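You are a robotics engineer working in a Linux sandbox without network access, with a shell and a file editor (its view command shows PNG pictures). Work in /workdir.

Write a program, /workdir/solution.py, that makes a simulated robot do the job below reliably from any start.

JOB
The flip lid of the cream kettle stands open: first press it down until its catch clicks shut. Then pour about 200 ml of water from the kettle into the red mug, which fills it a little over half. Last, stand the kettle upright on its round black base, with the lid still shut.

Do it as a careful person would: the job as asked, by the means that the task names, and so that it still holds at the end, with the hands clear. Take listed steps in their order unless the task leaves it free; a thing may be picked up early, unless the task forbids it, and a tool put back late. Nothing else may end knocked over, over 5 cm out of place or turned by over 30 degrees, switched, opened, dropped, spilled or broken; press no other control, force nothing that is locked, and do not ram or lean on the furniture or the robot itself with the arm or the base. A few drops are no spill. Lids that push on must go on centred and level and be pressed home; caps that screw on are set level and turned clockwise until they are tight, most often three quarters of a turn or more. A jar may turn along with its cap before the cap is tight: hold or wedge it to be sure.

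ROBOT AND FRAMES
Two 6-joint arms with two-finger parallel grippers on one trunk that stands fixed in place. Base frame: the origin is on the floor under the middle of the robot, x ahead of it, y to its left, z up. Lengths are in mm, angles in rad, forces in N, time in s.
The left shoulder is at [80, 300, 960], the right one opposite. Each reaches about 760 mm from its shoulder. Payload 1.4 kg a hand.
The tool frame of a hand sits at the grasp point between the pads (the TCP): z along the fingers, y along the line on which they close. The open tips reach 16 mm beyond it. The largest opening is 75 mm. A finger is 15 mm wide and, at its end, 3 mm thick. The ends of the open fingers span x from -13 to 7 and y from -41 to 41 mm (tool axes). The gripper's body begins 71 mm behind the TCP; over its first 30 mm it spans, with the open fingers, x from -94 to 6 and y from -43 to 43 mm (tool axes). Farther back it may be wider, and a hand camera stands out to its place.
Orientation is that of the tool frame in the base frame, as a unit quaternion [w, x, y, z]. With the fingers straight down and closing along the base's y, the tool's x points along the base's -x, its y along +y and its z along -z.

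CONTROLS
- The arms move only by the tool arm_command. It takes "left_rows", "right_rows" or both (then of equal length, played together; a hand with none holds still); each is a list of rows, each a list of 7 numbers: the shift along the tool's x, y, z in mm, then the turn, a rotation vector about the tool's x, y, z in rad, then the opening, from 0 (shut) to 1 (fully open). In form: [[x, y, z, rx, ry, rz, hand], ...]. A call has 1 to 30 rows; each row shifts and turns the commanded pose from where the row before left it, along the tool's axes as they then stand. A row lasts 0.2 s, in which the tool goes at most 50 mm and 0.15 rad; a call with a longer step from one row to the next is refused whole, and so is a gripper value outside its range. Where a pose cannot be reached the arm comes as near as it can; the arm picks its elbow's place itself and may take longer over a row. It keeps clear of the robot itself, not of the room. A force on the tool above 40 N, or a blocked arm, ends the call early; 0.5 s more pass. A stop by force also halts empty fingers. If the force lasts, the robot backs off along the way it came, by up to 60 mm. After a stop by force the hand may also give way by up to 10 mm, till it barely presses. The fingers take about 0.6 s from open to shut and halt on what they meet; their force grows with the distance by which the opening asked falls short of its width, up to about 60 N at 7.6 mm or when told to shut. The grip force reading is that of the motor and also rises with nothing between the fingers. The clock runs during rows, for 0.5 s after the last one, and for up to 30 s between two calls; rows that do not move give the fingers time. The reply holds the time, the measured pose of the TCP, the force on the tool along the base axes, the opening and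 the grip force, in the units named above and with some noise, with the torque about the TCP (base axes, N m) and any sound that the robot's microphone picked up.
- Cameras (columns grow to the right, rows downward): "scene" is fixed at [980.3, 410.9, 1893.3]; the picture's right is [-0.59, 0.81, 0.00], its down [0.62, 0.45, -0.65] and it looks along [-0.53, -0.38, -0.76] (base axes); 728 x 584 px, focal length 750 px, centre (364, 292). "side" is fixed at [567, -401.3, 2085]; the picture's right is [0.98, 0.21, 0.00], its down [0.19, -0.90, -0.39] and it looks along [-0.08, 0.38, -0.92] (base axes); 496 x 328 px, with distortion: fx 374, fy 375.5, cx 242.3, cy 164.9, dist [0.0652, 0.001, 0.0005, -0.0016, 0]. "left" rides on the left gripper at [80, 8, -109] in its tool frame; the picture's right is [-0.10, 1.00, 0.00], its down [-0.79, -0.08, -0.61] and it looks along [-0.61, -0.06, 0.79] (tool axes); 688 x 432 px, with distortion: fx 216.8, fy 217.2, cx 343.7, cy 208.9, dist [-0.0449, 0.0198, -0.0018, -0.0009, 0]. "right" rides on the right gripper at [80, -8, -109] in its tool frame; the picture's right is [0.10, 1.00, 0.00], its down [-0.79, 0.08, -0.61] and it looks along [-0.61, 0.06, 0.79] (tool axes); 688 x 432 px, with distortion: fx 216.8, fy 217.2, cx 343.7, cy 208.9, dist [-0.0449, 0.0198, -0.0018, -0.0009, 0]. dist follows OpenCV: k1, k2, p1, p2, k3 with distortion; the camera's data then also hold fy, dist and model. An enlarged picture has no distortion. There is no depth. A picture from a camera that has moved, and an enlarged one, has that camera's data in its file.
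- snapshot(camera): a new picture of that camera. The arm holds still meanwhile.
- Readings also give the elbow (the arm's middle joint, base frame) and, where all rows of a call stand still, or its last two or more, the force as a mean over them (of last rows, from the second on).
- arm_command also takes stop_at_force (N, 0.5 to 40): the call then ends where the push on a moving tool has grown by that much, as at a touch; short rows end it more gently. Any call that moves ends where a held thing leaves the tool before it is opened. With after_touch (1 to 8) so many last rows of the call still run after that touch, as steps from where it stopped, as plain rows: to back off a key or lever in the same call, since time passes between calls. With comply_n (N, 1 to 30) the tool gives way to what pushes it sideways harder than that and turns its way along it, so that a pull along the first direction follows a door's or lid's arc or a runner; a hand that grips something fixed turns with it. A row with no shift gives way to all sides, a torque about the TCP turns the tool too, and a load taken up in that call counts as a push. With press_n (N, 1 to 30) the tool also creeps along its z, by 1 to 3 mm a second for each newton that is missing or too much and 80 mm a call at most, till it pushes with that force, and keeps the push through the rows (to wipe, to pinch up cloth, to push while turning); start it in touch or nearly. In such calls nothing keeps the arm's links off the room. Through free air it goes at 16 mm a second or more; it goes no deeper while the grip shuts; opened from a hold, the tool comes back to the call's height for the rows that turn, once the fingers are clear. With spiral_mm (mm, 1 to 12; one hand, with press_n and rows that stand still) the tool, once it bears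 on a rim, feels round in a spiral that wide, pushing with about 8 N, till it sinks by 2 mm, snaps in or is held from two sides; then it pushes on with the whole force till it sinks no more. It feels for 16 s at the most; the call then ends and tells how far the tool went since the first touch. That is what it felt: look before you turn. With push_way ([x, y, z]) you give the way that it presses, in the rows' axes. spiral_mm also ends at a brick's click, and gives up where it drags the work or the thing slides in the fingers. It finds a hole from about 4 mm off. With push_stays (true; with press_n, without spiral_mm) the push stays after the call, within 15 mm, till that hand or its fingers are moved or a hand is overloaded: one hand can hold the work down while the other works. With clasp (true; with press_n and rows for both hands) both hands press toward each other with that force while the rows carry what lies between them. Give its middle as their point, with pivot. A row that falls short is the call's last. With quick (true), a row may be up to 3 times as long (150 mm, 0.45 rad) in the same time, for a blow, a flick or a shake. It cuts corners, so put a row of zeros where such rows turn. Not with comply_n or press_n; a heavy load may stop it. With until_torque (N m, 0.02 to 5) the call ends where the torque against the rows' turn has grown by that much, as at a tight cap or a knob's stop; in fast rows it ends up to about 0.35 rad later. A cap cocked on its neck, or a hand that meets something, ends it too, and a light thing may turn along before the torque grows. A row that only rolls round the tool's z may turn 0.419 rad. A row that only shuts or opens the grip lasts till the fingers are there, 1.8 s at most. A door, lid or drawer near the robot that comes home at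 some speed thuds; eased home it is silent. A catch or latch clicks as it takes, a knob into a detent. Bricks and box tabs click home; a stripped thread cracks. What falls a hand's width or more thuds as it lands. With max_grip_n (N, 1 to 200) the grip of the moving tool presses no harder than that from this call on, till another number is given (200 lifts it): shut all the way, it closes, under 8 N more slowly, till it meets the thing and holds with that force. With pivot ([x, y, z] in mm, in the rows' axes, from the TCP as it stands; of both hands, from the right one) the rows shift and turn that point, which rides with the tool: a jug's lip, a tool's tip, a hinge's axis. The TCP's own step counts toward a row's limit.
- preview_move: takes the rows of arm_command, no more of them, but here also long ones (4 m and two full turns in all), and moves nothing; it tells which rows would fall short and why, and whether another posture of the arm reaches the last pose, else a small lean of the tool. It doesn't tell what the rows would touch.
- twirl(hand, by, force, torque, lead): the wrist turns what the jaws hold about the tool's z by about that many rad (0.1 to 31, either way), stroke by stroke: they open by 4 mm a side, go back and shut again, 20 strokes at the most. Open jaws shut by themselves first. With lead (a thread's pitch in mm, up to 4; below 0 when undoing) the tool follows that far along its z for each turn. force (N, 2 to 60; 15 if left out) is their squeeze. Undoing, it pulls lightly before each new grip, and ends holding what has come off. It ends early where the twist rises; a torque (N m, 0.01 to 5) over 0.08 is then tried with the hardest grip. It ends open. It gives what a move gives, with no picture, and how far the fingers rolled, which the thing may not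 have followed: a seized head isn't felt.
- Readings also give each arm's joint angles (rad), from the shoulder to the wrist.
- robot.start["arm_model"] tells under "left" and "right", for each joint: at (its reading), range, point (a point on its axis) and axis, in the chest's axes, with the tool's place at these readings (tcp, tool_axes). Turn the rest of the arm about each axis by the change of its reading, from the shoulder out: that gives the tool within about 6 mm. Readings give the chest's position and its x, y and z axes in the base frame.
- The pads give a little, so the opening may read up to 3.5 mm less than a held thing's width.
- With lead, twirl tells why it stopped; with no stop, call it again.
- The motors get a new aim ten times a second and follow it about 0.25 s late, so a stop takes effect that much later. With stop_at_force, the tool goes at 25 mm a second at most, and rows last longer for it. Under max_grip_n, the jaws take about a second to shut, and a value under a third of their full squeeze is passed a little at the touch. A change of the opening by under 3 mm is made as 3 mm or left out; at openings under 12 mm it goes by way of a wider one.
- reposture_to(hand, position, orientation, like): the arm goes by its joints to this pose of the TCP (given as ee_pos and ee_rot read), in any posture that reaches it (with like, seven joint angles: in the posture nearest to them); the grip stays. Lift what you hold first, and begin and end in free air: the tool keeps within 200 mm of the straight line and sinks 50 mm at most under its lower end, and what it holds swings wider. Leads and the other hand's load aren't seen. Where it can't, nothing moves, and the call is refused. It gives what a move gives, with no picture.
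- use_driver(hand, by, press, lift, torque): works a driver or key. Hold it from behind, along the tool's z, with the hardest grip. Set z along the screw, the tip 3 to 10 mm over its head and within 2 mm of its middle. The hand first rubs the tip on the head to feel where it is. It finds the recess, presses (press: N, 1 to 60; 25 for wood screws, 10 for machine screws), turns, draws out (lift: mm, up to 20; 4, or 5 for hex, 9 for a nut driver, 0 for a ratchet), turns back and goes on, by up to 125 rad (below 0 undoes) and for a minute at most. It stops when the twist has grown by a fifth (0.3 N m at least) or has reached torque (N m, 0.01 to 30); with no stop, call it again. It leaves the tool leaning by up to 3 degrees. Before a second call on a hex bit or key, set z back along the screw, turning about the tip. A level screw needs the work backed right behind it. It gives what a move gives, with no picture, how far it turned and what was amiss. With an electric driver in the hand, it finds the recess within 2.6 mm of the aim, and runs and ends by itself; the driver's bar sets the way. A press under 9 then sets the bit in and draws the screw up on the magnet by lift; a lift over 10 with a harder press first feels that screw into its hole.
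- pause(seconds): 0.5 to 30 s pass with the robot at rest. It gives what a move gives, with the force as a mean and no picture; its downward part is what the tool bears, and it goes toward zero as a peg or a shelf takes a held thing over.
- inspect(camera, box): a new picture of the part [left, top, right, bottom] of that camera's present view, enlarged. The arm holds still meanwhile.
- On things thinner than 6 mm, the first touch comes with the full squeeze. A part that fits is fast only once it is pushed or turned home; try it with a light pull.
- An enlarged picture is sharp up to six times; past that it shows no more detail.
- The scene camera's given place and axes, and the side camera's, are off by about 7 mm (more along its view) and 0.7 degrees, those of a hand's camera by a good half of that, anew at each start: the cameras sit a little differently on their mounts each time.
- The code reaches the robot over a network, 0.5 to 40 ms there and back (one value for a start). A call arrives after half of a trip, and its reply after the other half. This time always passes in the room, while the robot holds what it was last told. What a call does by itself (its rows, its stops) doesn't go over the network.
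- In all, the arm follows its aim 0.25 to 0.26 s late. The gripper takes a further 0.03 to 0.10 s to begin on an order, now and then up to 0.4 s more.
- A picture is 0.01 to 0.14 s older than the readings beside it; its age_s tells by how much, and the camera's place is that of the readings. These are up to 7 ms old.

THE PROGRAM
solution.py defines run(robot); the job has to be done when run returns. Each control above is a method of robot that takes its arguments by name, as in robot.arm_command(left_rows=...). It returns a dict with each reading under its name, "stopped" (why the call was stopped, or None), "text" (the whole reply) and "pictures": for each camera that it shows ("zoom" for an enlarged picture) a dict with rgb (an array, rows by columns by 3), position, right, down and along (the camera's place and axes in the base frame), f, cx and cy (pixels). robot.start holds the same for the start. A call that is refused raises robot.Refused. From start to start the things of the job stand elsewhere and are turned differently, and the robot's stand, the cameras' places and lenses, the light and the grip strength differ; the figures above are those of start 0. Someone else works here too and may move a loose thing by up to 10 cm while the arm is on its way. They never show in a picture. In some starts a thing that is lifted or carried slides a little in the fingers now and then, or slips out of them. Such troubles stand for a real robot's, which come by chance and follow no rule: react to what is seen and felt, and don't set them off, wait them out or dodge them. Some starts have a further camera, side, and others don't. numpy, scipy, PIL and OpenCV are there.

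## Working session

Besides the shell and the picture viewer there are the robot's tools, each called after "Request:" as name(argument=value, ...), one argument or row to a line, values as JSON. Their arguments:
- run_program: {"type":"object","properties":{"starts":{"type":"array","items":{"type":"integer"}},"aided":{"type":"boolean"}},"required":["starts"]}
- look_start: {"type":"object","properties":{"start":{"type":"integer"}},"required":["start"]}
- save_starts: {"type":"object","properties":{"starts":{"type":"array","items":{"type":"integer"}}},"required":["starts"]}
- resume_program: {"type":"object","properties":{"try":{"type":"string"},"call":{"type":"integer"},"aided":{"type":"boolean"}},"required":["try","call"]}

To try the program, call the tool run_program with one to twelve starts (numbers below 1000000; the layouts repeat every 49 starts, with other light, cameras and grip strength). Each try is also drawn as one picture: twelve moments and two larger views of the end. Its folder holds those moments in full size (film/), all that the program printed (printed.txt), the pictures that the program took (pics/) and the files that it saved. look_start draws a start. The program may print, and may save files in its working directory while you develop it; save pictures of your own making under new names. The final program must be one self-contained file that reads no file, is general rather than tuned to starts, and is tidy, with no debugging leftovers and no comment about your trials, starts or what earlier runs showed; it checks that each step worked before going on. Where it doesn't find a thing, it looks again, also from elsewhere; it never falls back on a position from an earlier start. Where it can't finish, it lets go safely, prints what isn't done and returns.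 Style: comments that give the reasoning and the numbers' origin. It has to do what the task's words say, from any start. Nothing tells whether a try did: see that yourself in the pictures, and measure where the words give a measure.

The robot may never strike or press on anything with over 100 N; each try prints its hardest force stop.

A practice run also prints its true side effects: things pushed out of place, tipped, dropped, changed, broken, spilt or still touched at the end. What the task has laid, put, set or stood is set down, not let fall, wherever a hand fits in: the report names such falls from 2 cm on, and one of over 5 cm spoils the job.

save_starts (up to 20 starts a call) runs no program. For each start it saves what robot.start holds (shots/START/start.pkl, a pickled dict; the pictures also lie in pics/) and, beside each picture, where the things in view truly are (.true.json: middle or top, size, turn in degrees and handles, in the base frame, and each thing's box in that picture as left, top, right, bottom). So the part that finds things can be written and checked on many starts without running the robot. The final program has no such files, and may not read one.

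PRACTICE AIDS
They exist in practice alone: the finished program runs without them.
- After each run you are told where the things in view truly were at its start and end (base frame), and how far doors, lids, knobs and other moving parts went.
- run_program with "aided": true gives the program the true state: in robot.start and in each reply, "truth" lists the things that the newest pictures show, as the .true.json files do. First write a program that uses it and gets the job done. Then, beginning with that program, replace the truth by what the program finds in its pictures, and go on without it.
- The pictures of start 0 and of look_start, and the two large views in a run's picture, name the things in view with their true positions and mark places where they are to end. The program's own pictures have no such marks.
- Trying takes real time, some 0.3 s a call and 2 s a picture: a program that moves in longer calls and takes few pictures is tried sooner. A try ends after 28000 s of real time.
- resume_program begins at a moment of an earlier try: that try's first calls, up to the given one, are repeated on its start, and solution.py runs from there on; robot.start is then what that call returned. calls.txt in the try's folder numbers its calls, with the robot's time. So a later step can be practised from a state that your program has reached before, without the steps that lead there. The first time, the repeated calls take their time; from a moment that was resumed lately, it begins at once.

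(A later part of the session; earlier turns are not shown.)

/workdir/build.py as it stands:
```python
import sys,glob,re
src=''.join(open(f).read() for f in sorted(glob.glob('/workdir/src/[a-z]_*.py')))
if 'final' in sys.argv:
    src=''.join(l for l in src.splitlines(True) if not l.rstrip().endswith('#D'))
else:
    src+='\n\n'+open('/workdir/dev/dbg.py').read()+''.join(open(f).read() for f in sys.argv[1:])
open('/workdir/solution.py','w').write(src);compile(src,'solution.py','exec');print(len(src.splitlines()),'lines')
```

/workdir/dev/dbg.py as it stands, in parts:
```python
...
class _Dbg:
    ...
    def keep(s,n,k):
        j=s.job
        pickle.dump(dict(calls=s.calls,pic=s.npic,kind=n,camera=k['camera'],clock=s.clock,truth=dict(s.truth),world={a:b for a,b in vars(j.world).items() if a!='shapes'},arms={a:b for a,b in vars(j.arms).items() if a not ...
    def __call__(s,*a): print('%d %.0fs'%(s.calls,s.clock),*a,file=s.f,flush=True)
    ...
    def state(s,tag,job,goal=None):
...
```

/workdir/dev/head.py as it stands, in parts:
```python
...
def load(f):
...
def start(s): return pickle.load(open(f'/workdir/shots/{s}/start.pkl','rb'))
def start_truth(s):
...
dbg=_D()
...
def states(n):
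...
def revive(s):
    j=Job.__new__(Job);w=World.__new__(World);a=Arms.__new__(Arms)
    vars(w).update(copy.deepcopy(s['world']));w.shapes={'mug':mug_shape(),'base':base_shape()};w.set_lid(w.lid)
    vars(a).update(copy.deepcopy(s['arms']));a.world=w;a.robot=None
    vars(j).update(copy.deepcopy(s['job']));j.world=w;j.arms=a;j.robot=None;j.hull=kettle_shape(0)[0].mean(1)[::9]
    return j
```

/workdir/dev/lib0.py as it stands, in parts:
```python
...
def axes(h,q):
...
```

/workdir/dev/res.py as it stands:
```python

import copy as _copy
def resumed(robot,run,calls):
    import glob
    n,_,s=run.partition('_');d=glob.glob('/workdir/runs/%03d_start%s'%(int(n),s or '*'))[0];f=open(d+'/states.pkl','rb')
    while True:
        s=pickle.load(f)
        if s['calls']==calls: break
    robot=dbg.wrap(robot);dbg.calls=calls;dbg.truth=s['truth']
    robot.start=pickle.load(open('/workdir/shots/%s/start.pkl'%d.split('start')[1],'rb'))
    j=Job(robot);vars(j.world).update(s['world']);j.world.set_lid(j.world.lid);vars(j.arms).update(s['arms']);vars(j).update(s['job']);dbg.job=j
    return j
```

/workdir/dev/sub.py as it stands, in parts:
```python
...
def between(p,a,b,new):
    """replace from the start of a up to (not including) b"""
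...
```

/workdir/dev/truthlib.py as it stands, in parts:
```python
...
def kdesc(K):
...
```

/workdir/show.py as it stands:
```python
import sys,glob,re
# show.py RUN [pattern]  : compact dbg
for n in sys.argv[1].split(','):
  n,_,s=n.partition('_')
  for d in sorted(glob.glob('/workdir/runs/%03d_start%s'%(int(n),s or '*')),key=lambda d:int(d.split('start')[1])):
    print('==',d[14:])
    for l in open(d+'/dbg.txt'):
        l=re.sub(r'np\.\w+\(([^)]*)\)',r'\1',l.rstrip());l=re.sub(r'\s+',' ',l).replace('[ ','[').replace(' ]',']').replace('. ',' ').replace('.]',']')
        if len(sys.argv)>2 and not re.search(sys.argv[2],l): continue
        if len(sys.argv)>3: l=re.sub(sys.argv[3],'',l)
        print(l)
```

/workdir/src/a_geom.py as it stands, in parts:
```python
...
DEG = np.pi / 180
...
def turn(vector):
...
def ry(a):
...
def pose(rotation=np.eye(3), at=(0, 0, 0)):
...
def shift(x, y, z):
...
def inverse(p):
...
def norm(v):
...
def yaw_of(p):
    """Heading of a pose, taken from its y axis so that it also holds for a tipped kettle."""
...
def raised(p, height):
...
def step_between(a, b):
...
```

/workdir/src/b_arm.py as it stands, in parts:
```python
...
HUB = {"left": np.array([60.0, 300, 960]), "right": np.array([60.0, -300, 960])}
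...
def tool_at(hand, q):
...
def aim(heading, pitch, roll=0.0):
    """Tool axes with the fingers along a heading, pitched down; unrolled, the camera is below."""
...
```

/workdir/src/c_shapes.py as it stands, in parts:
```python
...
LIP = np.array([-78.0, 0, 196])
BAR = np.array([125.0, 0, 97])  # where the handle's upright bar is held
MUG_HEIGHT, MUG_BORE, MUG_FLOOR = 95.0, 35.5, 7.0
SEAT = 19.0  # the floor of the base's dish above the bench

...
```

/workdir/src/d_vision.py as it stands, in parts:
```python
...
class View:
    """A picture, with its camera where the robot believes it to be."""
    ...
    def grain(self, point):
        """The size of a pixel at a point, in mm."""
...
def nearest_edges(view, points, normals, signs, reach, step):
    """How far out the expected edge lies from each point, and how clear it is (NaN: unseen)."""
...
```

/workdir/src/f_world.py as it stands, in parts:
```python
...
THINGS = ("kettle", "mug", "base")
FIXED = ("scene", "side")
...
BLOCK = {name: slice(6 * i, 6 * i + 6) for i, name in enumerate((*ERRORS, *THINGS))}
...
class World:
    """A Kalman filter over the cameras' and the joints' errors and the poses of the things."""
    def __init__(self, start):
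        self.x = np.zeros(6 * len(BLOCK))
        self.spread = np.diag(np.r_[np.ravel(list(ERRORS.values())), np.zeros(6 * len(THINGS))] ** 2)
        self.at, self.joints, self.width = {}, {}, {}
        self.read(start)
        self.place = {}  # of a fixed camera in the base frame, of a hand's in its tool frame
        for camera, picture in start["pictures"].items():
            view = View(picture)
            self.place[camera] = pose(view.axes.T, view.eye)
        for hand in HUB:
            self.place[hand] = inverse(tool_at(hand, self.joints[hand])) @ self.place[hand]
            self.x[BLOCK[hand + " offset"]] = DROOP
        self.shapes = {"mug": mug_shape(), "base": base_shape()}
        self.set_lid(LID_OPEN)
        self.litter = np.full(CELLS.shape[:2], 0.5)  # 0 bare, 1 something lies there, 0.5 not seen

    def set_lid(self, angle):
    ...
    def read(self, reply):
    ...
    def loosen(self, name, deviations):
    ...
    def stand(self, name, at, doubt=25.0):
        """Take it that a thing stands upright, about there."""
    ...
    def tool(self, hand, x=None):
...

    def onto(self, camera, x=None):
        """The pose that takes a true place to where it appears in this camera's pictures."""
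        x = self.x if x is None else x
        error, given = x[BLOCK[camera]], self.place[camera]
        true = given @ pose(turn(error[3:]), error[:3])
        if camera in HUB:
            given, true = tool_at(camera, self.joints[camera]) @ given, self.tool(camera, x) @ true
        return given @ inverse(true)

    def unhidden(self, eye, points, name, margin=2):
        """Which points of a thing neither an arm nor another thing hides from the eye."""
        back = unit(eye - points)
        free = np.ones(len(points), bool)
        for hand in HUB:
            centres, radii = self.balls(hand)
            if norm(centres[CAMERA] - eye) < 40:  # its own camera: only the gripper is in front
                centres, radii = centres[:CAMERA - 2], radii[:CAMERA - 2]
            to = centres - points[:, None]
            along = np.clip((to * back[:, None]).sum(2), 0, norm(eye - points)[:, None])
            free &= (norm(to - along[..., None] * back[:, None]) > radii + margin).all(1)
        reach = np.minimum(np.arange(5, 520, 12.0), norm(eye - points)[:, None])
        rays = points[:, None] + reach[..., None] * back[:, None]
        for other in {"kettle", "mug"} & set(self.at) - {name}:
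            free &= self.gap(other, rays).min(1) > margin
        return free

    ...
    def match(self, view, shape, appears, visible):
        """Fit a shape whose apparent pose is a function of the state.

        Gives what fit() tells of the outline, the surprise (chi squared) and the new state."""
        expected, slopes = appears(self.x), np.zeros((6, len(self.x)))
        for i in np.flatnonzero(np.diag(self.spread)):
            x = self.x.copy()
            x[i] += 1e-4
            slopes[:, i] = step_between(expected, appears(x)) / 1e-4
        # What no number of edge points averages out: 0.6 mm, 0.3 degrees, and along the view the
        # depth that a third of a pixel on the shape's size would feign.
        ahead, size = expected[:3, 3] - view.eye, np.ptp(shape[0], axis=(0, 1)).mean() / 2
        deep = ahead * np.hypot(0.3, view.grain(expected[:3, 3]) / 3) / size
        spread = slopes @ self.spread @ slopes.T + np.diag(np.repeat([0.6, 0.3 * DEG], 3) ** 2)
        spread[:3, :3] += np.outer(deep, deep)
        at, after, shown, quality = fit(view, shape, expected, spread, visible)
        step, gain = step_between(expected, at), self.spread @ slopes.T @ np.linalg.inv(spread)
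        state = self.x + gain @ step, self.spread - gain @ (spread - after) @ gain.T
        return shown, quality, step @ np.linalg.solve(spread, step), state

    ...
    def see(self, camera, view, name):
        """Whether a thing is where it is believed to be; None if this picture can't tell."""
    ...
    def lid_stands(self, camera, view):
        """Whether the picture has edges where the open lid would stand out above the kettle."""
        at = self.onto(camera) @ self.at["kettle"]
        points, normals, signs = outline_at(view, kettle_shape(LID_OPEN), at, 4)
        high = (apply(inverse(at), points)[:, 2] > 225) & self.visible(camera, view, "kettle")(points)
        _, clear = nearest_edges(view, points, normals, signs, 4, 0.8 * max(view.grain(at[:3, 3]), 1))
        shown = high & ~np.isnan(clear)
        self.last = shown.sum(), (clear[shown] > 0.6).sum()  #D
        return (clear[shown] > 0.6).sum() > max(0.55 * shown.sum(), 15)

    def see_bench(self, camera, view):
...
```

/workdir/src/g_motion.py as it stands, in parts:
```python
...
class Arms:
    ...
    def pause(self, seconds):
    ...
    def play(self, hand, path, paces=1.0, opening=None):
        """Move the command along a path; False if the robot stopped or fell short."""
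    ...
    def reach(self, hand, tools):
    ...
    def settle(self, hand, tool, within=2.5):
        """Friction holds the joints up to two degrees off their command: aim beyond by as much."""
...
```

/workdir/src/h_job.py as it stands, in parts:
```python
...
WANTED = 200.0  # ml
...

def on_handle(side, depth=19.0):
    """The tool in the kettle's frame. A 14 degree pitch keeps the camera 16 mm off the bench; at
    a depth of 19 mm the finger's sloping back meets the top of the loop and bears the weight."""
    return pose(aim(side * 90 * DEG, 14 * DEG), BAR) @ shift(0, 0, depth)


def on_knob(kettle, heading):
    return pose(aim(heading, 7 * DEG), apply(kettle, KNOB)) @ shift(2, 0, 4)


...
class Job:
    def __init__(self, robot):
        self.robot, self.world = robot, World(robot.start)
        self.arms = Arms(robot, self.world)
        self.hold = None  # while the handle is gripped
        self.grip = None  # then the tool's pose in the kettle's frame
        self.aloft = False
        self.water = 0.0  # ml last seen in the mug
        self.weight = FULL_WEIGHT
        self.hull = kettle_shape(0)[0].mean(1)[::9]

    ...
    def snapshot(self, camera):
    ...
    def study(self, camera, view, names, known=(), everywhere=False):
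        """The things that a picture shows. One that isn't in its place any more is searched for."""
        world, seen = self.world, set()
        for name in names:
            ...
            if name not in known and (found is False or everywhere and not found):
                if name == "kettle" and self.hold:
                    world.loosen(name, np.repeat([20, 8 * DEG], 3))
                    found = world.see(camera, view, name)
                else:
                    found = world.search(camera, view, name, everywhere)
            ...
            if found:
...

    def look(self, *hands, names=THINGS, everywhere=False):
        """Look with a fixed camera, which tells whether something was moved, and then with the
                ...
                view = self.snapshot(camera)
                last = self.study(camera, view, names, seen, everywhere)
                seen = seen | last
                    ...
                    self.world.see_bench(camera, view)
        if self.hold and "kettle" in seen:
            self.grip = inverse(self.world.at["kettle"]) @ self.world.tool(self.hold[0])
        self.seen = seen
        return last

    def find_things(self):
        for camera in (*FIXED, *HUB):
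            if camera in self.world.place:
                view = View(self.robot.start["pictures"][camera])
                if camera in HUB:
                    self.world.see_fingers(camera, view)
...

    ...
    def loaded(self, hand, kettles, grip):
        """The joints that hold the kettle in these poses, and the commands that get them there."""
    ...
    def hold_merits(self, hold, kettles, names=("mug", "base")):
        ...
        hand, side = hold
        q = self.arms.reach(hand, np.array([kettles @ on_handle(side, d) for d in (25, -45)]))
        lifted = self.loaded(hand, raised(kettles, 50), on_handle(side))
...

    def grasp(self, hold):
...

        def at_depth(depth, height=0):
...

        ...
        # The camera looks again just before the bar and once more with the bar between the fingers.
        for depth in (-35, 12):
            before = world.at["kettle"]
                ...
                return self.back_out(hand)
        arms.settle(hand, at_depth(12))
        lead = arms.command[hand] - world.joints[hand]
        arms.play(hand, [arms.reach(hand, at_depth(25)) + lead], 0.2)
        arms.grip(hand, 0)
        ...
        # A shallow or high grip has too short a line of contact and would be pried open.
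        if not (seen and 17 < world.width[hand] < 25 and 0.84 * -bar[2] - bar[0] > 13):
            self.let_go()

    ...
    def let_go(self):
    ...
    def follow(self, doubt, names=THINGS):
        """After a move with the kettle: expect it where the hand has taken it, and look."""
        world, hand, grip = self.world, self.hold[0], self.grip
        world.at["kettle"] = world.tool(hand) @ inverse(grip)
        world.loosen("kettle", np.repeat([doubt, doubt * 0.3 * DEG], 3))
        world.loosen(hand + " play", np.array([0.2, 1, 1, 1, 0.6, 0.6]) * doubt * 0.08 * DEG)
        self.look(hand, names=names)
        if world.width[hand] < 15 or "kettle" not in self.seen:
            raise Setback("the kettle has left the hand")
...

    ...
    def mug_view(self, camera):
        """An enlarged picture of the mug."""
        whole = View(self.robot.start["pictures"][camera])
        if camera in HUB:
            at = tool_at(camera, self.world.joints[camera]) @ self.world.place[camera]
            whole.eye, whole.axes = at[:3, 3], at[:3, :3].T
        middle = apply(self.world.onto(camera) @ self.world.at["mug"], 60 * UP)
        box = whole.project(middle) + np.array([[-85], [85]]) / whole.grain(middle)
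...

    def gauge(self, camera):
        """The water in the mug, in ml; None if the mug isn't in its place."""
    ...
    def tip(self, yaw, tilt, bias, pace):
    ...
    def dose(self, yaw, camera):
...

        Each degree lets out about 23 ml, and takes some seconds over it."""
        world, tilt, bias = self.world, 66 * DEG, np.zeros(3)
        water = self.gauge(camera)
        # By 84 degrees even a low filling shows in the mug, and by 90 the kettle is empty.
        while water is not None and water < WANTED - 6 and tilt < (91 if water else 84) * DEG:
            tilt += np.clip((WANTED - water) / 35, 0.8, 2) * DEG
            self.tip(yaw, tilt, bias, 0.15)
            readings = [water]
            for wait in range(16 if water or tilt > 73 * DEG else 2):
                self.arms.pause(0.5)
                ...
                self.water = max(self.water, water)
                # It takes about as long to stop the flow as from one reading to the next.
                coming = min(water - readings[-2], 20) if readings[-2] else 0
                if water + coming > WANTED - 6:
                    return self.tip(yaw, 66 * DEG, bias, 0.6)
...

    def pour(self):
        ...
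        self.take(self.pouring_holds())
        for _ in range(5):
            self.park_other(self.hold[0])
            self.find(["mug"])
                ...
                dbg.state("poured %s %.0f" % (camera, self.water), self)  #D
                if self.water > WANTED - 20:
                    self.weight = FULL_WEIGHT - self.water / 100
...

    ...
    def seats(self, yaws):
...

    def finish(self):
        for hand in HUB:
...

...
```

View /workdir/v/a.png

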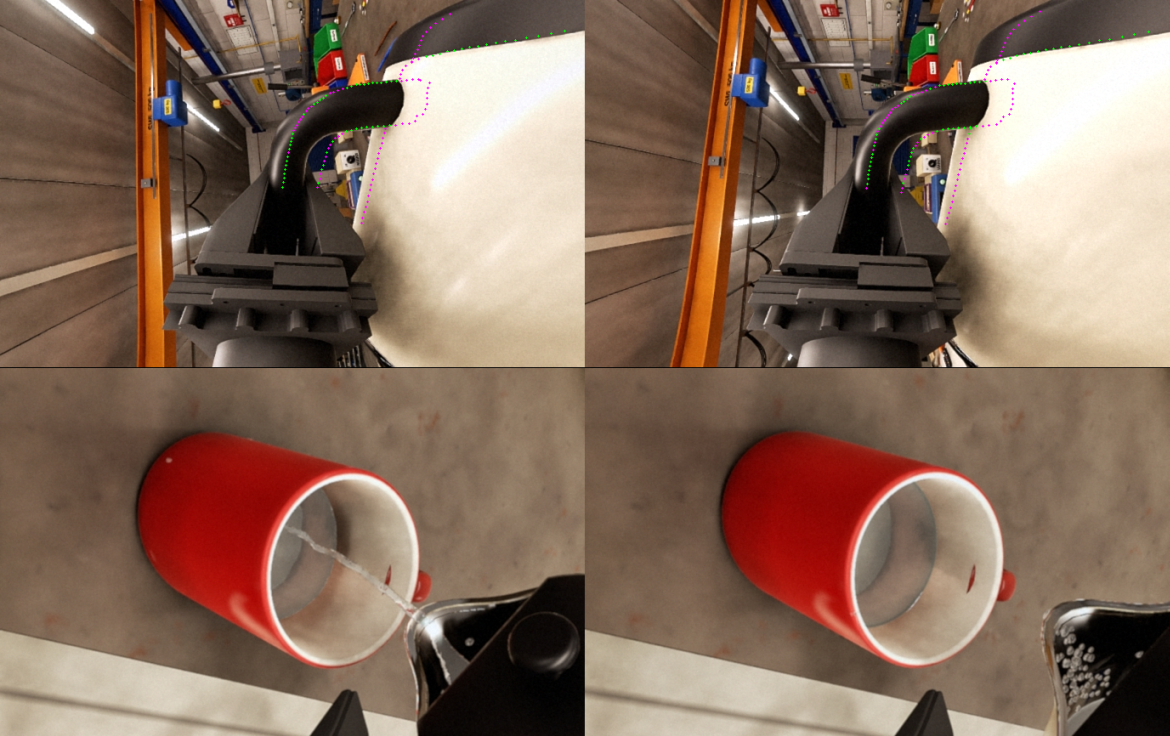

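```bash
cd /workdir; python - <<'E'
from dev.sub import *
H='src/h_job.py';W='src/f_world.py'
sub('src/c_shapes.py',('SEAT = 19.0','SEAT = 16.0'),('BAR = np.array([125.0, 0, 97])','BAR = np.array([125.0, 0, 100])'))
between(W,'    def onto(self','    def unhidden','''    def camera(self, name, x):
        """Where a camera truly is."""
        error = x[BLOCK[name]]
        place = self.place[name] @ pose(turn(error[3:]), error[:3])
        return self.tool(name, x) @ place if name in HUB else place

    def given(self, camera):
        """Where the robot says that a camera is."""
        mount = tool_at(camera, self.joints[camera]) if camera in HUB else np.eye(4)
        return mount @ self.place[camera]

    def onto(self, camera, x=None):
        """The pose that takes a true place to where it appears in this camera's pictures."""
        return self.given(camera) @ inverse(self.camera(camera, self.x if x is None else x))

    def slopes(self, posed):
        """How a pose that is a function of the state changes with each part of it."""
        now, slopes = posed(self.x), np.zeros((6, len(self.x)))
        for i in np.flatnonzero(np.diag(self.spread)):
            x = self.x.copy()
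            x[i] += 1e-4
            slopes[:, i] = step_between(now, posed(x)) / 1e-4
        return slopes

    def ride(self, hand, grip):
        """The held kettle has gone along with the hand's camera, and shares its errors."""
        self.at["kettle"] = self.tool(hand) @ inverse(grip)
        seen = inverse(self.camera(hand, self.x)) @ self.at["kettle"]
        rows = np.eye(len(self.x))
        rows[BLOCK["kettle"]] = self.slopes(lambda x: self.camera(hand, x) @ seen)
        self.spread = rows @ self.spread @ rows.T
        self.loosen("kettle", np.repeat([1.2, 0.5 * DEG], 3))

''')
sub(W,('''        expected, slopes = appears(self.x), np.zeros((6, len(self.x)))
        for i in np.flatnonzero(np.diag(self.spread)):
            x = self.x.copy()
            x[i] += 1e-4
            slopes[:, i] = step_between(expected, appears(x)) / 1e-4
''','''        expected, slopes = appears(self.x), self.slopes(appears)
'''),
('''        self.place = {}  # of a fixed camera in the base frame, of a hand's in its tool frame
        for camera, picture in start["pictures"].items():
            view = View(picture)
            self.place[camera] = pose(view.axes.T, view.eye)
''','''        self.first = {camera: View(picture) for camera, picture in start["pictures"].items()}
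        # A fixed camera's place is kept in the base frame, a hand camera's in its tool frame.
        self.place = {camera: pose(view.axes.T, view.eye) for camera, view in self.first.items()}
'''),
('''        _, clear = nearest_edges(view, points, normals, signs, 4, 0.8 * max(view.grain(at[:3, 3]), 1))
        shown = high & ~np.isnan(clear)
        self.last = shown.sum(), (clear[shown] > 0.6).sum()  #D
        return (clear[shown] > 0.6).sum() > max(0.55 * shown.sum(), 15)
''','''        offset, clear = nearest_edges(view, points, normals, signs, 6, 1.2)
        hits = ((clear > 0.6) & (np.abs(offset) < 2))[high & ~np.isnan(clear)]
        self.last = len(hits), hits.sum()  #D
        return hits.sum() > max(0.5 * len(hits), 15)
'''))
between(H,'def on_handle(','def on_knob','''def on_handle(side, depth=17.0):
    """The tool in the kettle's frame. The bar leans in by 2.7 degrees. An 11 degree pitch keeps
    the camera 14 mm off the bench; at a depth of 17 mm the finger meets the top of the loop."""
    return pose(ry(-2.7 * DEG) @ aim(side * 90 * DEG, 11 * DEG), BAR) @ shift(0, 0, depth)


''')
sub(H,('for d in (25, -45)','for d in (21, -45)'),('at_depth(25)','at_depth(21)'),('for depth in (-35, 12):','for depth in (-35, 8):'),('arms.settle(hand, at_depth(12))','arms.settle(hand, at_depth(8))'),('- bar[0] > 13)','- bar[0] > 7)'),
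('''        for camera in (*FIXED, *HUB):
            if camera in self.world.place:
                view = View(self.robot.start["pictures"][camera])
''','''        for camera in (*FIXED, *HUB):
            if camera in self.world.first:
                view = self.world.first[camera]
'''),
('''        whole = View(self.robot.start["pictures"][camera])
        if camera in HUB:
            at = tool_at(camera, self.world.joints[camera]) @ self.world.place[camera]
            whole.eye, whole.axes = at[:3, 3], at[:3, :3].T
''','''        whole, at = copy(self.world.first[camera]), self.world.given(camera)
        whole.eye, whole.axes = at[:3, 3], at[:3, :3].T
'''),
('def look(self, *hands, names=THINGS, everywhere=False):','def look(self, *hands, names=THINGS, known=frozenset(), everywhere=False):'),
('last = self.study(camera, view, names, seen, everywhere)','last = self.study(camera, view, names, seen | known, everywhere)'),
('''        if self.hold and "kettle" in seen:
            self.grip = inverse(self.world.at["kettle"]) @ self.world.tool(self.hold[0])
        self.seen = seen
''','''        self.seen = seen | known
        if self.hold and "kettle" in self.seen:
            self.grip = inverse(self.world.at["kettle"]) @ self.world.tool(self.hold[0])
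'''),
('''        world, hand, grip = self.world, self.hold[0], self.grip
        world.at["kettle"] = world.tool(hand) @ inverse(grip)
        world.loosen("kettle", np.repeat([doubt, doubt * 0.3 * DEG], 3))
        world.loosen(hand + " play", np.array([0.2, 1, 1, 1, 0.6, 0.6]) * doubt * 0.08 * DEG)
        self.look(hand, names=names)
''','''        world, hand = self.world, self.hold[0]
        world.loosen(hand + " play", np.array([0.3, 1, 1, 1, 0.8, 0.8]) * doubt * 0.08 * DEG)
        world.ride(hand, self.grip)
        view = self.snapshot(hand)
        self.look(names=names, known=self.study(hand, view, ["kettle"]))
        self.seen |= self.study(hand, view, names[1:], THINGS)
'''),
('''                if name == "kettle" and self.hold:
                    world.loosen(name, np.repeat([20, 8 * DEG], 3))
                    found = world.see(camera, view, name)
''','''                if name == "kettle" and self.hold:  # it may have slid in the fingers
                    for doubt in (5, 15):
                        if not found:
                            world.loosen(name, np.repeat([doubt, doubt * 0.5 * DEG], 3))
                            found = world.see(camera, view, name)
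'''),
('''        world, tilt, bias = self.world, 66 * DEG, np.zeros(3)
        water = self.gauge(camera)
''','''        world, tilt, bias = self.world, 66 * DEG, np.zeros(3)
        water = self.gauge(camera)
        if self.tilt > 70 * DEG:  # go back to just short of where it flowed before
            tilt = self.tilt - 3 * DEG
            self.tip(yaw, tilt, bias, 0.2)
'''),
('''            self.tip(yaw, tilt, bias, 0.15)
''','''            self.tip(yaw, tilt, bias, 0.15)
            self.tilt = tilt
'''),
('''                coming = min(water - readings[-2], 20) if readings[-2] else 0
                if water + coming > WANTED - 6:''','''                coming = min(water - readings[-2], 20) / 2 if readings[-2] else 0
                if water + coming > WANTED - 3:'''),
('It takes about as long to stop the flow as from one reading to the next.','Stopping the flow takes about half as long as from one reading to the next.'),
('water < WANTED - 6 and','water < WANTED - 3 and'),('self.water > WANTED - 20','self.water > WANTED - 12'),
('''        self.water = 0.0  # ml last seen in the mug
''','''        self.water, self.tilt = 0.0, 0.0  # ml last seen in the mug, and the tilt that gave them
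'''))
between(H,'        for _ in range(5):\n            miss = (world','    def finish','''        bias = np.zeros(3)
        for _ in range(5):
            miss = (self.seats([0])[0] - world.at["kettle"])[:3, 3]
            dbg("seat", miss.round(1))  #D
            if norm(miss[:2]) < 4.5 and miss[2] > -3:
                break
            bias += 0.7 * miss * [1, 1, 0]
            self.hop(shift(*bias) @ self.seats([yaw_of(world.at["kettle"])])[0])
        self.let_go()

    def hop(self, seat):
        hand, arms, now = self.hold[0], self.arms, self.world.at["kettle"]
        path = self.loaded(hand, np.array([now, raised(now, 18), raised(seat, 22), raised(seat, -4)]), self.grip)[1]
        arms.play(hand, [*path, arms.reach(hand, seat @ self.grip)], [0.5, 0.2, 0.1, 0.12, 0.5])
        self.follow(5)
        dbg.state("hop", self, seat)  #D

''')
sub('dev/dbg.py',("if a!='shapes'","if a not in('shapes','first')"))
sub('dev/head.py',("w.set_lid(w.lid)","w.set_lid(w.lid);w.first={c:View(load(os.path.dirname(s['file'])+'/000_%s.png'%c)) for c in w.place}"))
E
cat > t.py <<'E'
exec(open('/workdir/dev/head.py').read())
o=[]
for s in range(39):
    st=start(s);tr=start_truth(s);w=World(st);w.stand('kettle',tr['kettle'],10);v=View(st['pictures']['scene']);w.see('scene',v,'kettle');r=w.lid_stands('scene',v);o.append(round(w.last[1]/w.last[0],2))
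print(np.sort(o))
for r in ('22_0','22_3'):
  o=[]
  for s in [s for s in states(r) if s['camera']=='scene' and s['kind']=='snapshot' and s['world']['lid']==0][::-4]:
    j=revive(s);w=j.world;v=View(load(s['file']));w.see('scene',v,'kettle');w.lid_stands('scene',v);o.append(round(w.last[1]/max(w.last[0],30),2))
  print(np.array(o))
E
python t.py; python build.py
```

```text
[0.5  0.52 0.56 0.59 0.6  0.62 0.64 0.67 0.7  0.71 0.71 0.74 0.75 0.75 0.8  0.8  0.8  0.8  0.8  0.81 0.82 0.82 0.86 0.88 0.89 0.9  0.91 0.94 0.95 0.96 0.96 0.96 0.96 0.98 1.   1.   1.   1.   1.  ]
[0.05 0.03 0.08 0.22 0.16 0.04 0.   0.04 0.11 0.  ]
[0.27 0.03 0.07 0.05 0.23 0.12 0.04 0.12 0.   0.02 0.04 0.08 0.04 0.04 0.04 0.06 0.04 0.04 0.06 0.04 0.02 0.04 0.02 0.06 0.04 0.04 0.02 0.02]
1657 lines
```

```bash
cd /workdir; sed -i 's/max(0.5 \* len(hits), 15)/max(0.45 * len(hits), 15)/' src/f_world.py; python build.py
```

```text
1657 lines
```

Request:
run_program(
  starts=[1,2,4,5,6,7],
  aided=true,
)

```text
start 1: the program ran to its end; ended at 166 s after 191 calls; force stops 0; side effects: none; picture: runs/025_start1/film.png
truly, at the start (base frame, mm): kettle lid middle [506.0, -98.0, 1186.0], turned to 81.8 degrees (shut 0.0, open 82.0); kettle middle [527.0, -103.0, 1028.0], turned 164.0 degrees; mug middle [600.0, -304.0, 977.0], turned 138.0 degrees; kettle base middle [549.0, 141.0, 941.0], turned -131.0 degrees; battery pack middle [542.0, 544.0, 966.0], turned 138.0 degrees; cordless drill pack right latch middle [575.0, 521.0, 1000.0], turned to -0.0 degrees (shut 0.0, open 8.0); kettle switch middle [531.0, -4.0, 952.0], turned to 0.0 degrees (shut 0.0, open 14.0); assembly bench third drawer middle [556.0, 150.0, 762.0], slid to 0.0 (shut 0.0, open 379.0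); assembly bench fourth drawer middle [556.0, -450.0, 762.0], slid to 0.0 (shut 0.0, open 379.0); bench sponge middle [650.0, -500.0, 945.0]
truly, at the end (base frame, mm): kettle lid middle [556.0, 137.0, 1145.0], turned to -0.0 degrees (shut 0.0, open 82.0); kettle middle [571.0, 113.0, 1044.0], turned -57.0 degrees; mug middle [600.0, -304.0, 977.0], turned 138.0 degrees; kettle base middle [549.0, 141.0, 941.0], turned -131.0 degrees
truly, parts that move: kettle lid turns from 0 (shut) to 82 (open) degrees: 81.8 at the start, -0 to 81.8 on the way, -0 at the end; cordless drill pack right latch turns from 0 (shut) to 8 (open) degrees: -0 at the start, -0 to -0 on the way, -0 at the end; kettle switch turns from 0 (shut) to 14 (open) degrees: 0 at the start, 0 to 0 on the way, 0 at the end; assembly bench third drawer slides from 0 (shut) to 379 (open) mm: 0 at the start, 0 to 0 on the way, 0 at the end; assembly bench fourth drawer slides from 0 (shut) to 379 (open) mm: 0 at the start, 0 to 0 on the way, 0 at the end; drilling jig clamp turns from 0 (shut) to 90 (open) degrees: -0 at the start, -0 to -0 on the way, -0 at the end; drilling jig wing screw turns from 0 (shut) to 1440 (open) degrees: 0 at the start, 0 to 0 on the way, 0 at the end; fuse tester test button slides from 0 (shut) to 5 (open) mm: -0 at the start, -0 to -0 on the way, -0 at the end

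start 2: the program ran to its end; ended at 151 s after 178 calls; force stops 0; side effects: none; picture: runs/025_start2/film.png
truly, at the start (base frame, mm): kettle lid middle [459.0, -80.0, 1186.0], turned to 81.8 degrees (shut 0.0, open 82.0); kettle middle [473.0, -63.0, 1028.0], turned -130.0 degrees; mug middle [470.0, -298.0, 977.0], turned -109.0 degrees; kettle base middle [519.0, 228.0, 941.0], turned -82.0 degrees; kettle switch middle [383.0, -19.0, 952.0], turned to 0.0 degrees (shut 0.0, open 14.0); assembly bench third drawer middle [556.0, 200.0, 762.0], slid to 0.0 (shut 0.0, open 379.0); battery pack middle [542.0, 594.0, 966.0], turned 138.0 degrees; cordless drill pack right latch middle [575.0, 571.0, 1000.0], turned to -0.0 degrees (shut 0.0, open 8.0); bench sponge middle [650.0, -450.0, 945.0]; assembly bench fourth drawer middle [556.0, -400.0, 762.0], slid to 0.0 (shut 0.0, open 379.0)
truly, at the end (base frame, mm): kettle lid middle [517.0, 225.0, 1145.0], turned to -0.0 degrees (shut 0.0, open 82.0); kettle middle [524.0, 198.0, 1044.0], turned -74.0 degrees; mug middle [470.0, -298.0, 977.0], turned -109.0 degrees; kettle base middle [519.0, 228.0, 941.0], turned -82.0 degrees; kettle switch middle [438.0, 149.0, 968.0], turned to 0.0 degrees (shut 0.0, open 14.0)
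truly, parts that move: kettle lid turns from 0 (shut) to 82 (open) degrees: 81.8 at the start, -0 to 81.8 on the way, -0 at the end; kettle switch turns from 0 (shut) to 14 (open) degrees: 0 at the start, 0 to 0 on the way, 0 at the end; assembly bench third drawer slides from 0 (shut) to 379 (open) mm: 0 at the start, 0 to 0 on the way, 0 at the end; cordless drill pack right latch turns from 0 (shut) to 8 (open) degrees: -0 at the start, -0 to -0 on the way, -0 at the end; assembly bench fourth drawer slides from 0 (shut) to 379 (open) mm: 0 at the start, 0 to 0 on the way, 0 at the end; fuse tester test button slides from 0 (shut) to 5 (open) mm: -0 at the start, -0 to -0 on the way, -0 at the end; drilling jig clamp turns from 0 (shut) to 90 (open) degrees: -0 at the start, -0 to -0 on the way, -0 at the end; drilling jig wing screw turns from 0 (shut) to 1440 (open) degrees: 0 at the start, 0 to 0 on the way, 0 at the end

start 4: the program ran to its end; ended at 239 s after 248 calls; force stops 0; side effects: none; picture: runs/025_start4/film.png
truly, at the start (base frame, mm): kettle lid middle [471.0, -2.0, 1186.0], turned to 81.8 degrees (shut 0.0, open 82.0); kettle middle [492.0, 2.0, 1028.0], turned -171.0 degrees; mug middle [549.0, -230.0, 977.0], turned 164.0 degrees; kettle base middle [724.0, 254.0, 941.0], turned 72.0 degrees; kettle switch middle [453.0, 94.0, 952.0], turned to 0.0 degrees (shut 0.0, open 14.0); assembly bench third drawer middle [556.0, 300.0, 762.0], slid to 0.0 (shut 0.0, open 379.0); bench sponge middle [650.0, -350.0, 945.0]; assembly bench fourth drawer middle [556.0, -300.0, 762.0], slid to 0.0 (shut 0.0, open 379.0)
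truly, at the end (base frame, mm): kettle lid middle [718.0, 258.0, 1145.0], turned to -0.0 degrees (shut 0.0, open 82.0); kettle middle [705.0, 283.0, 1044.0], turned 120.0 degrees; mug middle [549.0, -230.0, 977.0], turned 164.0 degrees; kettle base middle [725.0, 253.0, 941.0], turned 73.0 degrees
truly, parts that move: kettle lid turns from 0 (shut) to 82 (open) degrees: 81.8 at the start, -0 to 81.8 on the way, -0 at the end; kettle switch turns from 0 (shut) to 14 (open) degrees: 0 at the start, 0 to 0 on the way, 0 at the end; assembly bench third drawer slides from 0 (shut) to 379 (open) mm: 0 at the start, 0 to 0 on the way, 0 at the end; assembly bench fourth drawer slides from 0 (shut) to 379 (open) mm: 0 at the start, 0 to 0 on the way, 0 at the end; drilling jig clamp turns from 0 (shut) to 90 (open) degrees: -0 at the start, -0 to -0 on the way, -0 at the end; fuse tester test button slides from 0 (shut) to 5 (open) mm: -0 at the start, -0 to -0 on the way, -0 at the end; flange jig front bolt turns from 0 (shut) to 720 (open) degrees: 0 at the start, 0 to 0 on the way, 0 at the end; flange jig left bolt turns from 0 (shut) to 720 (open) degrees: 0 at the start, 0 to 0 on the way, 0 at the end

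start 5: the program ran to its end; ended at 148 s after 175 calls; force stops 0; side effects: none; picture: runs/025_start5/film.png
truly, at the start (base frame, mm): kettle lid middle [515.0, -186.0, 1186.0], turned to 81.8 degrees (shut 0.0, open 82.0); kettle middle [494.0, -183.0, 1028.0], turned -11.0 degrees; mug middle [500.0, -433.0, 977.0], turned -130.0 degrees; kettle base middle [522.0, 167.0, 942.0], turned 127.0 degrees; battery pack middle [492.0, 544.0, 966.0], turned 138.0 degrees; cordless drill pack right latch middle [525.0, 521.0, 1000.0], turned to -0.0 degrees (shut 0.0, open 8.0); kettle switch middle [500.0, -282.0, 952.0], turned to 0.0 degrees (shut 0.0, open 14.0); assembly bench third drawer middle [506.0, 150.0, 762.0], slid to 0.0 (shut 0.0, open 379.0); bench sponge middle [600.0, -500.0, 945.0]; assembly bench fourth drawer middle [506.0, -450.0, 762.0], slid to 0.0 (shut 0.0, open 379.0); cartridge fuse middle [660.0, -460.0, 941.0], turned -106.0 degrees; cartridge fuse middle [660.0, -360.0, 941.0], turned -74.0 degrees; cordless drill middle [587.0, 627.0, 968.0], turned 138.0 degrees
truly, at the end (base frame, mm): kettle lid middle [524.0, 168.0, 1146.0], turned to -0.0 degrees (shut 0.0, open 82.0); kettle middle [540.0, 145.0, 1045.0], turned -58.0 degrees; mug middle [500.0, -433.0, 977.0], turned -130.0 degrees; kettle base middle [522.0, 167.0, 942.0], turned 127.0 degrees
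truly, parts that move: kettle lid turns from 0 (shut) to 82 (open) degrees: 81.8 at the start, -0 to 81.8 on the way, -0 at the end; cordless drill pack right latch turns from 0 (shut) to 8 (open) degrees: -0 at the start, -0 to -0 on the way, -0 at the end; kettle switch turns from 0 (shut) to 14 (open) degrees: 0 at the start, 0 to 0 on the way, 0 at the end; assembly bench third drawer slides from 0 (shut) to 379 (open) mm: 0 at the start, 0 to 0 on the way, 0 at the end; assembly bench fourth drawer slides from 0 (shut) to 379 (open) mm: 0 at the start, 0 to 0 on the way, 0 at the end; drilling jig clamp turns from 0 (shut) to 90 (open) degrees: -0 at the start, -0 to -0 on the way, -0 at the end; fuse tester test button slides from 0 (shut) to 5 (open) mm: -0 at the start, -0 to -0 on the way, -0 at the end; flange jig front bolt turns from 0 (shut) to 720 (open) degrees: 0 at the start, 0 to 0 on the way, 0 at the end

start 6: the program ran to its end; ended at 192 s after 213 calls; force stops 0; side effects: none; picture: runs/025_start6/film.png
truly, at the start (base frame, mm): kettle lid middle [465.0, -139.0, 1186.0], turned to 81.8 degrees (shut 0.0, open 82.0); kettle middle [485.0, -146.0, 1028.0], turned 160.0 degrees; mug middle [546.0, -336.0, 977.0], turned 74.0 degrees; kettle base middle [476.0, 108.0, 941.0], turned -83.0 degrees; battery pack middle [542.0, 544.0, 966.0], turned 138.0 degrees; cordless drill pack right latch middle [575.0, 521.0, 1000.0], turned to -0.0 degrees (shut 0.0, open 8.0); assembly bench third drawer middle [556.0, 150.0, 762.0], slid to 0.0 (shut 0.0, open 379.0); kettle switch middle [496.0, -47.0, 952.0], turned to 0.0 degrees (shut 0.0, open 14.0); assembly bench fourth drawer middle [556.0, -450.0, 762.0],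 slid to 0.0 (shut 0.0, open 379.0); bench sponge middle [650.0, -500.0, 945.0]
truly, at the end (base frame, mm): kettle lid middle [476.0, 110.0, 1145.0], turned to -0.0 degrees (shut 0.0, open 82.0); kettle middle [487.0, 84.0, 1044.0], turned -67.0 degrees; mug middle [546.0, -336.0, 977.0], turned 74.0 degrees; kettle base middle [476.0, 108.0, 941.0], turned -83.0 degrees
truly, parts that move: kettle lid turns from 0 (shut) to 82 (open) degrees: 81.8 at the start, -0 to 81.8 on the way, -0 at the end; cordless drill pack right latch turns from 0 (shut) to 8 (open) degrees: -0 at the start, -0 to -0 on the way, -0 at the end; assembly bench third drawer slides from 0 (shut) to 379 (open) mm: 0 at the start, 0 to 0 on the way, 0 at the end; kettle switch turns from 0 (shut) to 14 (open) degrees: 0 at the start, 0 to 0 on the way, 0 at the end; assembly bench fourth drawer slides from 0 (shut) to 379 (open) mm: 0 at the start, 0 to 0 on the way, 0 at the end; drilling jig clamp turns from 0 (shut) to 90 (open) degrees: -0 at the start, -0 to -0 on the way, -0 at the end; fuse tester test button slides from 0 (shut) to 5 (open) mm: -0 at the start, -0 to -0 on the way, -0 at the end

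start 7: the program ran to its end; ended at 159 s after 189 calls; force stops 0; side effects: none; picture: runs/025_start7/film.png
truly, at the start (base frame, mm): kettle lid middle [481.0, -59.0, 1186.0], turned to 81.8 degrees (shut 0.0, open 82.0); kettle middle [502.0, -63.0, 1028.0], turned 169.0 degrees; mug middle [503.0, -257.0, 977.0], turned 168.0 degrees; kettle base middle [569.0, 153.0, 941.0], turned 82.0 degrees; kettle switch middle [497.0, 36.0, 952.0], turned to 0.0 degrees (shut 0.0, open 14.0); cordless drill pack right latch middle [525.0, 571.0, 1000.0], turned to -0.0 degrees (shut 0.0, open 8.0); assembly bench third drawer middle [506.0, 200.0, 762.0], slid to 0.0 (shut 0.0, open 379.0); battery pack middle [492.0, 594.0, 966.0], turned 138.0 degrees; bench sponge middle [600.0, -450.0, 945.0]; assembly bench fourth drawer middle [506.0, -400.0, 762.0], slid to 0.0 (shut 0.0, open 379.0); cartridge fuse middle [660.0, -410.0, 941.0], turned -106.0 degrees
truly, at the end (base frame, mm): kettle lid middle [568.0, 150.0, 1145.0], turned to -0.0 degrees (shut 0.0, open 82.0); kettle middle [574.0, 123.0, 1044.0], turned -75.0 degrees; mug middle [503.0, -257.0, 977.0], turned 168.0 degrees; kettle base middle [569.0, 153.0, 941.0], turned 82.0 degrees
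truly, parts that move: kettle lid turns from 0 (shut) to 82 (open) degrees: 81.8 at the start, -0 to 81.8 on the way, -0 at the end; kettle switch turns from 0 (shut) to 14 (open) degrees: 0 at the start, 0 to 0 on the way, 0 at the end; cordless drill pack right latch turns from 0 (shut) to 8 (open) degrees: -0 at the start, -0 to -0 on the way, -0 at the end; assembly bench third drawer slides from 0 (shut) to 379 (open) mm: 0 at the start, 0 to 0 on the way, 0 at the end; assembly bench fourth drawer slides from 0 (shut) to 379 (open) mm: 0 at the start, 0 to 0 on the way, 0 at the end; drilling jig clamp turns from 0 (shut) to 90 (open) degrees: -0 at the start, -0 to -0 on the way, -0 at the end; drilling jig wing screw turns from 0 (shut) to 1440 (open) degrees: 0 at the start, 0 to 0 on the way, 0 at the end; fuse tester test button slides from 0 (shut) to 5 (open) mm: -0 at the start, -0 to -0 on the way, -0 at the end
```

```bash
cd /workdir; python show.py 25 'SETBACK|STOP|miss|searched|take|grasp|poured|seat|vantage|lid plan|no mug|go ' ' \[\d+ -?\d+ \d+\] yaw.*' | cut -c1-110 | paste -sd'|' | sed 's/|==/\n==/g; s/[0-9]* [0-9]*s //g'
```

```text
== 025_start1|lid plan 29 right True [0.75 0.63 -0.21] [0.64 -0.77 -0]|take ('right', 1) now -36.16 ('right', 5, 70)|miss right kettle [329 0.29 7.38]|take ('right', 1) now 0.64 None|go right spread 0.3 short 0 [29 32]|grasp w 20.5 bar [-2.9 -0.5 -20.7]|poured scene 191|seat [11.4 -1.7 2.8]|seat [-2.1 1.1 1.8]|let go
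== 025_start2|lid plan 35 right True [0.98 0 -0.21] [-0 -1 -0]|take ('right', 1) now -1.20 ('right', -15, 60)|take ('right', 1) now 0.54 None|grasp w 20.7 bar [-5.9 -0.7 -19.4]|poured scene 192|seat [5.9 0.9 0.7]|seat [3 -1.6 -0.5]|let go
== 025_start4|lid plan 44 left True [0.75 -0.63 -0.21] [-0.64 -0.77 -0]|take ('right', 1) now -36.16 ('left', -80, 70)|take ('right', 1) now 0.20 ('left', -80, 35)|take ('right', 1) now 0.45 None|grasp w 20.3 bar [0 -0.9 -21.3]|poured scene 195|let go|take ('left', 1) now 0.20 ('right', -15, 110)|take ('left', -1) now 0.19 ('right', -10, 20)|take ('left', -1) now 1.00 None|grasp w 20.3 bar [2 2 -18.2]|seat [-6.9 3.7 2.6]|seat [2.1 4.1 1.9]|seat [3.1 -1.4 2.1]|let go
== 025_start5|lid plan 67 right False [0.85 0.49 -0.21] [0.5 -0.87 -0]|take ('right', 1) now -36.16 ('right', 50, -75)|take ('right', 1) now 1.00 None|grasp w 20.4 bar [-1.1 -1.3 -21.9]|poured scene 194|seat [3.7 3.9 -2.6]|seat [-1.2 0.8 -1.6]|let go
== 025_start6|lid plan 31 right True [0.75 0.63 -0.21] [0.64 -0.77 -0]|take ('right', 1) now -36.16 ('right', 0, 70)|take ('right', 1) now 0.12 ('right', -30, 10)|take ('right', 1) now 0.20 None|go right spread 0.6 short -0 [31 32]|grasp w 20.2 bar [2.4 -1.7 -21.1]|poured scene 188|seat [1.1 2.3 -5.2]|seat [1.5 0.7 -3.8]|seat [-0.3 -0.3 -3.9]|seat [-1 -0.4 -3.7]|seat [-1.5 -0.9 -3.2]|let go
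== 025_start7|lid plan 38 right True [0.75 0.63 -0.21] [-0.64 0.77 -0]|take ('right', 1) now -36.16 ('right', 10, 65)|take ('right', 1) now 0.14 None|grasp w 20.2 bar [0.4 -0.5 -21.1]|poured scene 200|seat [4.3 -1.8 0.9]|seat [1.5 -1.4 0.3]|let go
```

```bash
cd /workdir; python show.py 25_2 'carried|poured|pour 8' ' \[\d+ -?\d+ \d+\] yaw \S+| side.*'; python - <<'E'
exec(open('/workdir/dev/head.py').read())
S=states('25_2');print([(s['calls'],s['camera'][0]+s['kind'][0]) for s in S if s['job']['aloft']][:5],[(s['calls'],s['camera'][0]+s['kind'][0]) for s in S if s['job']['aloft']][-6:])
E
cat > dev/x.py <<'E'
def run(robot):
    j=resumed(robot,'25_2',CALL);w=j.world;a=j.arms
    j.follow(5);yaw=yaw_of(w.at['kettle']);print('before',[round(j.gauge('scene'),1) for _ in range(2)])
    bias=np.array([110.,0,10])
    j.tip(yaw,62*DEG,bias*[0,0,2],.3);j.tip(yaw,64*DEG,bias,.3);j.tip(yaw,80*DEG,bias,.1);a.pause(3);j.tip(yaw,100*DEG,bias,.1);a.pause(20)
    j.follow(5);print(kdesc(w.at['kettle']));j.tip(yaw,66*DEG,bias,.3)
E
```

```text
== 025_start2
56 70s carried tilt 64.9
133 111s pour 80.0 [118 123 130 133 132] tilt 79.6
150 120s pour 82.0 [155 164 171 173 179 179 180] tilt 81.0
160 126s poured scene 192 tilt 63.7
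166 136s carried tilt 0.2
[(54, 'rs'), (55, 'ss'), (56, 'ss'), (57, 'si'), (60, 'si')] [(154, 'si'), (157, 'rs'), (158, 'ss'), (159, 'si'), (160, 'ss'), (161, 'ss')]
```

```bash
cd /workdir; echo "CALL=54" > dev/y.py; python build.py dev/res.py dev/x.py dev/y.py
```

```text
1676 lines
```

Request:
resume_program(
  try="runs/025_start2",
  call=54,
)

```text
start 2: the program ran to its end; ended at 117 s after 14 calls; force stops 0; side effects: kettle tipped; spilled 399 ml or g; kettle is still touched; something was spilt; picture: runs/026_start2/film.png
truly, at the start (base frame, mm): kettle lid middle [459.0, -80.0, 1186.0], turned to 81.8 degrees (shut 0.0, open 82.0); kettle middle [473.0, -63.0, 1028.0], turned -130.0 degrees; mug middle [470.0, -298.0, 977.0], turned -109.0 degrees; kettle base middle [519.0, 228.0, 941.0], turned -82.0 degrees; kettle switch middle [383.0, -19.0, 952.0], turned to 0.0 degrees (shut 0.0, open 14.0); assembly bench third drawer middle [556.0, 200.0, 762.0], slid to 0.0 (shut 0.0, open 379.0); battery pack middle [542.0, 594.0, 966.0], turned 138.0 degrees; cordless drill pack right latch middle [575.0, 571.0, 1000.0], turned to -0.0 degrees (shut 0.0, open 8.0); bench sponge middle [650.0, -450.0, 945.0]; assembly bench fourth drawer middle [556.0, -400.0, 762.0], slid to 0.0 (shut 0.0, open 379.0)
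truly, at the end (base frame, mm): kettle lid middle [563.0, -308.0, 1179.0], turned to -0.0 degrees (shut 0.0, open 82.0); kettle middle [489.0, -379.0, 1158.0], turned -142.0 degrees; mug middle [470.0, -298.0, 977.0], turned -109.0 degrees; kettle base middle [519.0, 228.0, 941.0], turned -82.0 degrees; kettle switch middle [366.0, -363.0, 1140.0], turned to -0.0 degrees (shut 0.0, open 14.0); bench sponge middle [650.0, -450.0, 945.0]; cartridge fuse middle [710.0, -410.0, 941.0], turned -106.0 degrees; cartridge fuse middle [710.0, -310.0, 941.0], turned -74.0 degrees; cartridge fuse middle [710.0, -210.0, 941.0], turned -100.0 degrees; link wire middle [699.0, -644.0, 933.0], turned 2.0 degrees
truly, parts that move: kettle lid turns from 0 (shut) to 82 (open) degrees: 81.8 at the start, -0 to 81.8 on the way, -0 at the end; kettle switch turns from 0 (shut) to 14 (open) degrees: 0 at the start, 0 to 0 on the way, -0 at the end; assembly bench third drawer slides from 0 (shut) to 379 (open) mm: 0 at the start, 0 to 0 on the way, 0 at the end; cordless drill pack right latch turns from 0 (shut) to 8 (open) degrees: -0 at the start, -0 to -0 on the way, -0 at the end; assembly bench fourth drawer slides from 0 (shut) to 379 (open) mm: 0 at the start, 0 to 0 on the way, 0 at the end; fuse tester test button slides from 0 (shut) to 5 (open) mm: -0 at the start, -0 to -0 on the way, -0 at the end; drilling jig clamp turns from 0 (shut) to 90 (open) degrees: -0 at the start, -0 to -0 on the way, -0 at the end; drilling jig wing screw turns from 0 (shut) to 1440 (open) degrees: 0 at the start, 0 to 0 on the way, 0 at the end
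before [0.0, 0.0]
[ 441. -415. 1188.] yaw -135.9 tilt 99.0 side 1.2
```

```bash
cd /workdir; echo "CALL=157" > dev/y.py; python build.py dev/res.py dev/x.py dev/y.py
```

```text
1676 lines
```

Request:
resume_program(
  try="runs/025_start2",
  call=157,
)

```text
start 2: the program ran to its end; ended at 173 s after 14 calls; force stops 0; side effects: kettle tipped; spilled 221 ml or g; kettle is still touched; something was spilt; picture: runs/027_start2/film.png
truly, at the start (base frame, mm): kettle lid middle [459.0, -80.0, 1186.0], turned to 81.8 degrees (shut 0.0, open 82.0); kettle middle [473.0, -63.0, 1028.0], turned -130.0 degrees; mug middle [470.0, -298.0, 977.0], turned -109.0 degrees; kettle base middle [519.0, 228.0, 941.0], turned -82.0 degrees; kettle switch middle [383.0, -19.0, 952.0], turned to 0.0 degrees (shut 0.0, open 14.0); assembly bench third drawer middle [556.0, 200.0, 762.0], slid to 0.0 (shut 0.0, open 379.0); battery pack middle [542.0, 594.0, 966.0], turned 138.0 degrees; cordless drill pack right latch middle [575.0, 571.0, 1000.0], turned to -0.0 degrees (shut 0.0, open 8.0); bench sponge middle [650.0, -450.0, 945.0]; assembly bench fourth drawer middle [556.0, -400.0, 762.0], slid to 0.0 (shut 0.0, open 379.0)
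truly, at the end (base frame, mm): kettle lid middle [564.0, -303.0, 1180.0], turned to -0.0 degrees (shut 0.0, open 82.0); kettle middle [486.0, -371.0, 1159.0], turned -144.0 degrees; mug middle [470.0, -298.0, 977.0], turned -109.0 degrees; kettle base middle [519.0, 228.0, 941.0], turned -82.0 degrees; kettle switch middle [364.0, -349.0, 1141.0], turned to -0.0 degrees (shut 0.0, open 14.0); bench sponge middle [650.0, -450.0, 945.0]; cartridge fuse middle [710.0, -410.0, 941.0], turned -106.0 degrees; cartridge fuse middle [710.0, -310.0, 941.0], turned -74.0 degrees; cartridge fuse middle [710.0, -210.0, 941.0], turned -100.0 degrees
truly, parts that move: kettle lid turns from 0 (shut) to 82 (open) degrees: 81.8 at the start, -0 to 81.8 on the way, -0 at the end; kettle switch turns from 0 (shut) to 14 (open) degrees: 0 at the start, 0 to 0 on the way, -0 at the end; assembly bench third drawer slides from 0 (shut) to 379 (open) mm: 0 at the start, 0 to 0 on the way, 0 at the end; cordless drill pack right latch turns from 0 (shut) to 8 (open) degrees: -0 at the start, -0 to -0 on the way, -0 at the end; assembly bench fourth drawer slides from 0 (shut) to 379 (open) mm: 0 at the start, 0 to 0 on the way, 0 at the end
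before [np.float64(192.0), np.float64(192.0)]
[ 435. -408. 1185.] yaw -138.4 tilt 99.0 side 0.5
```

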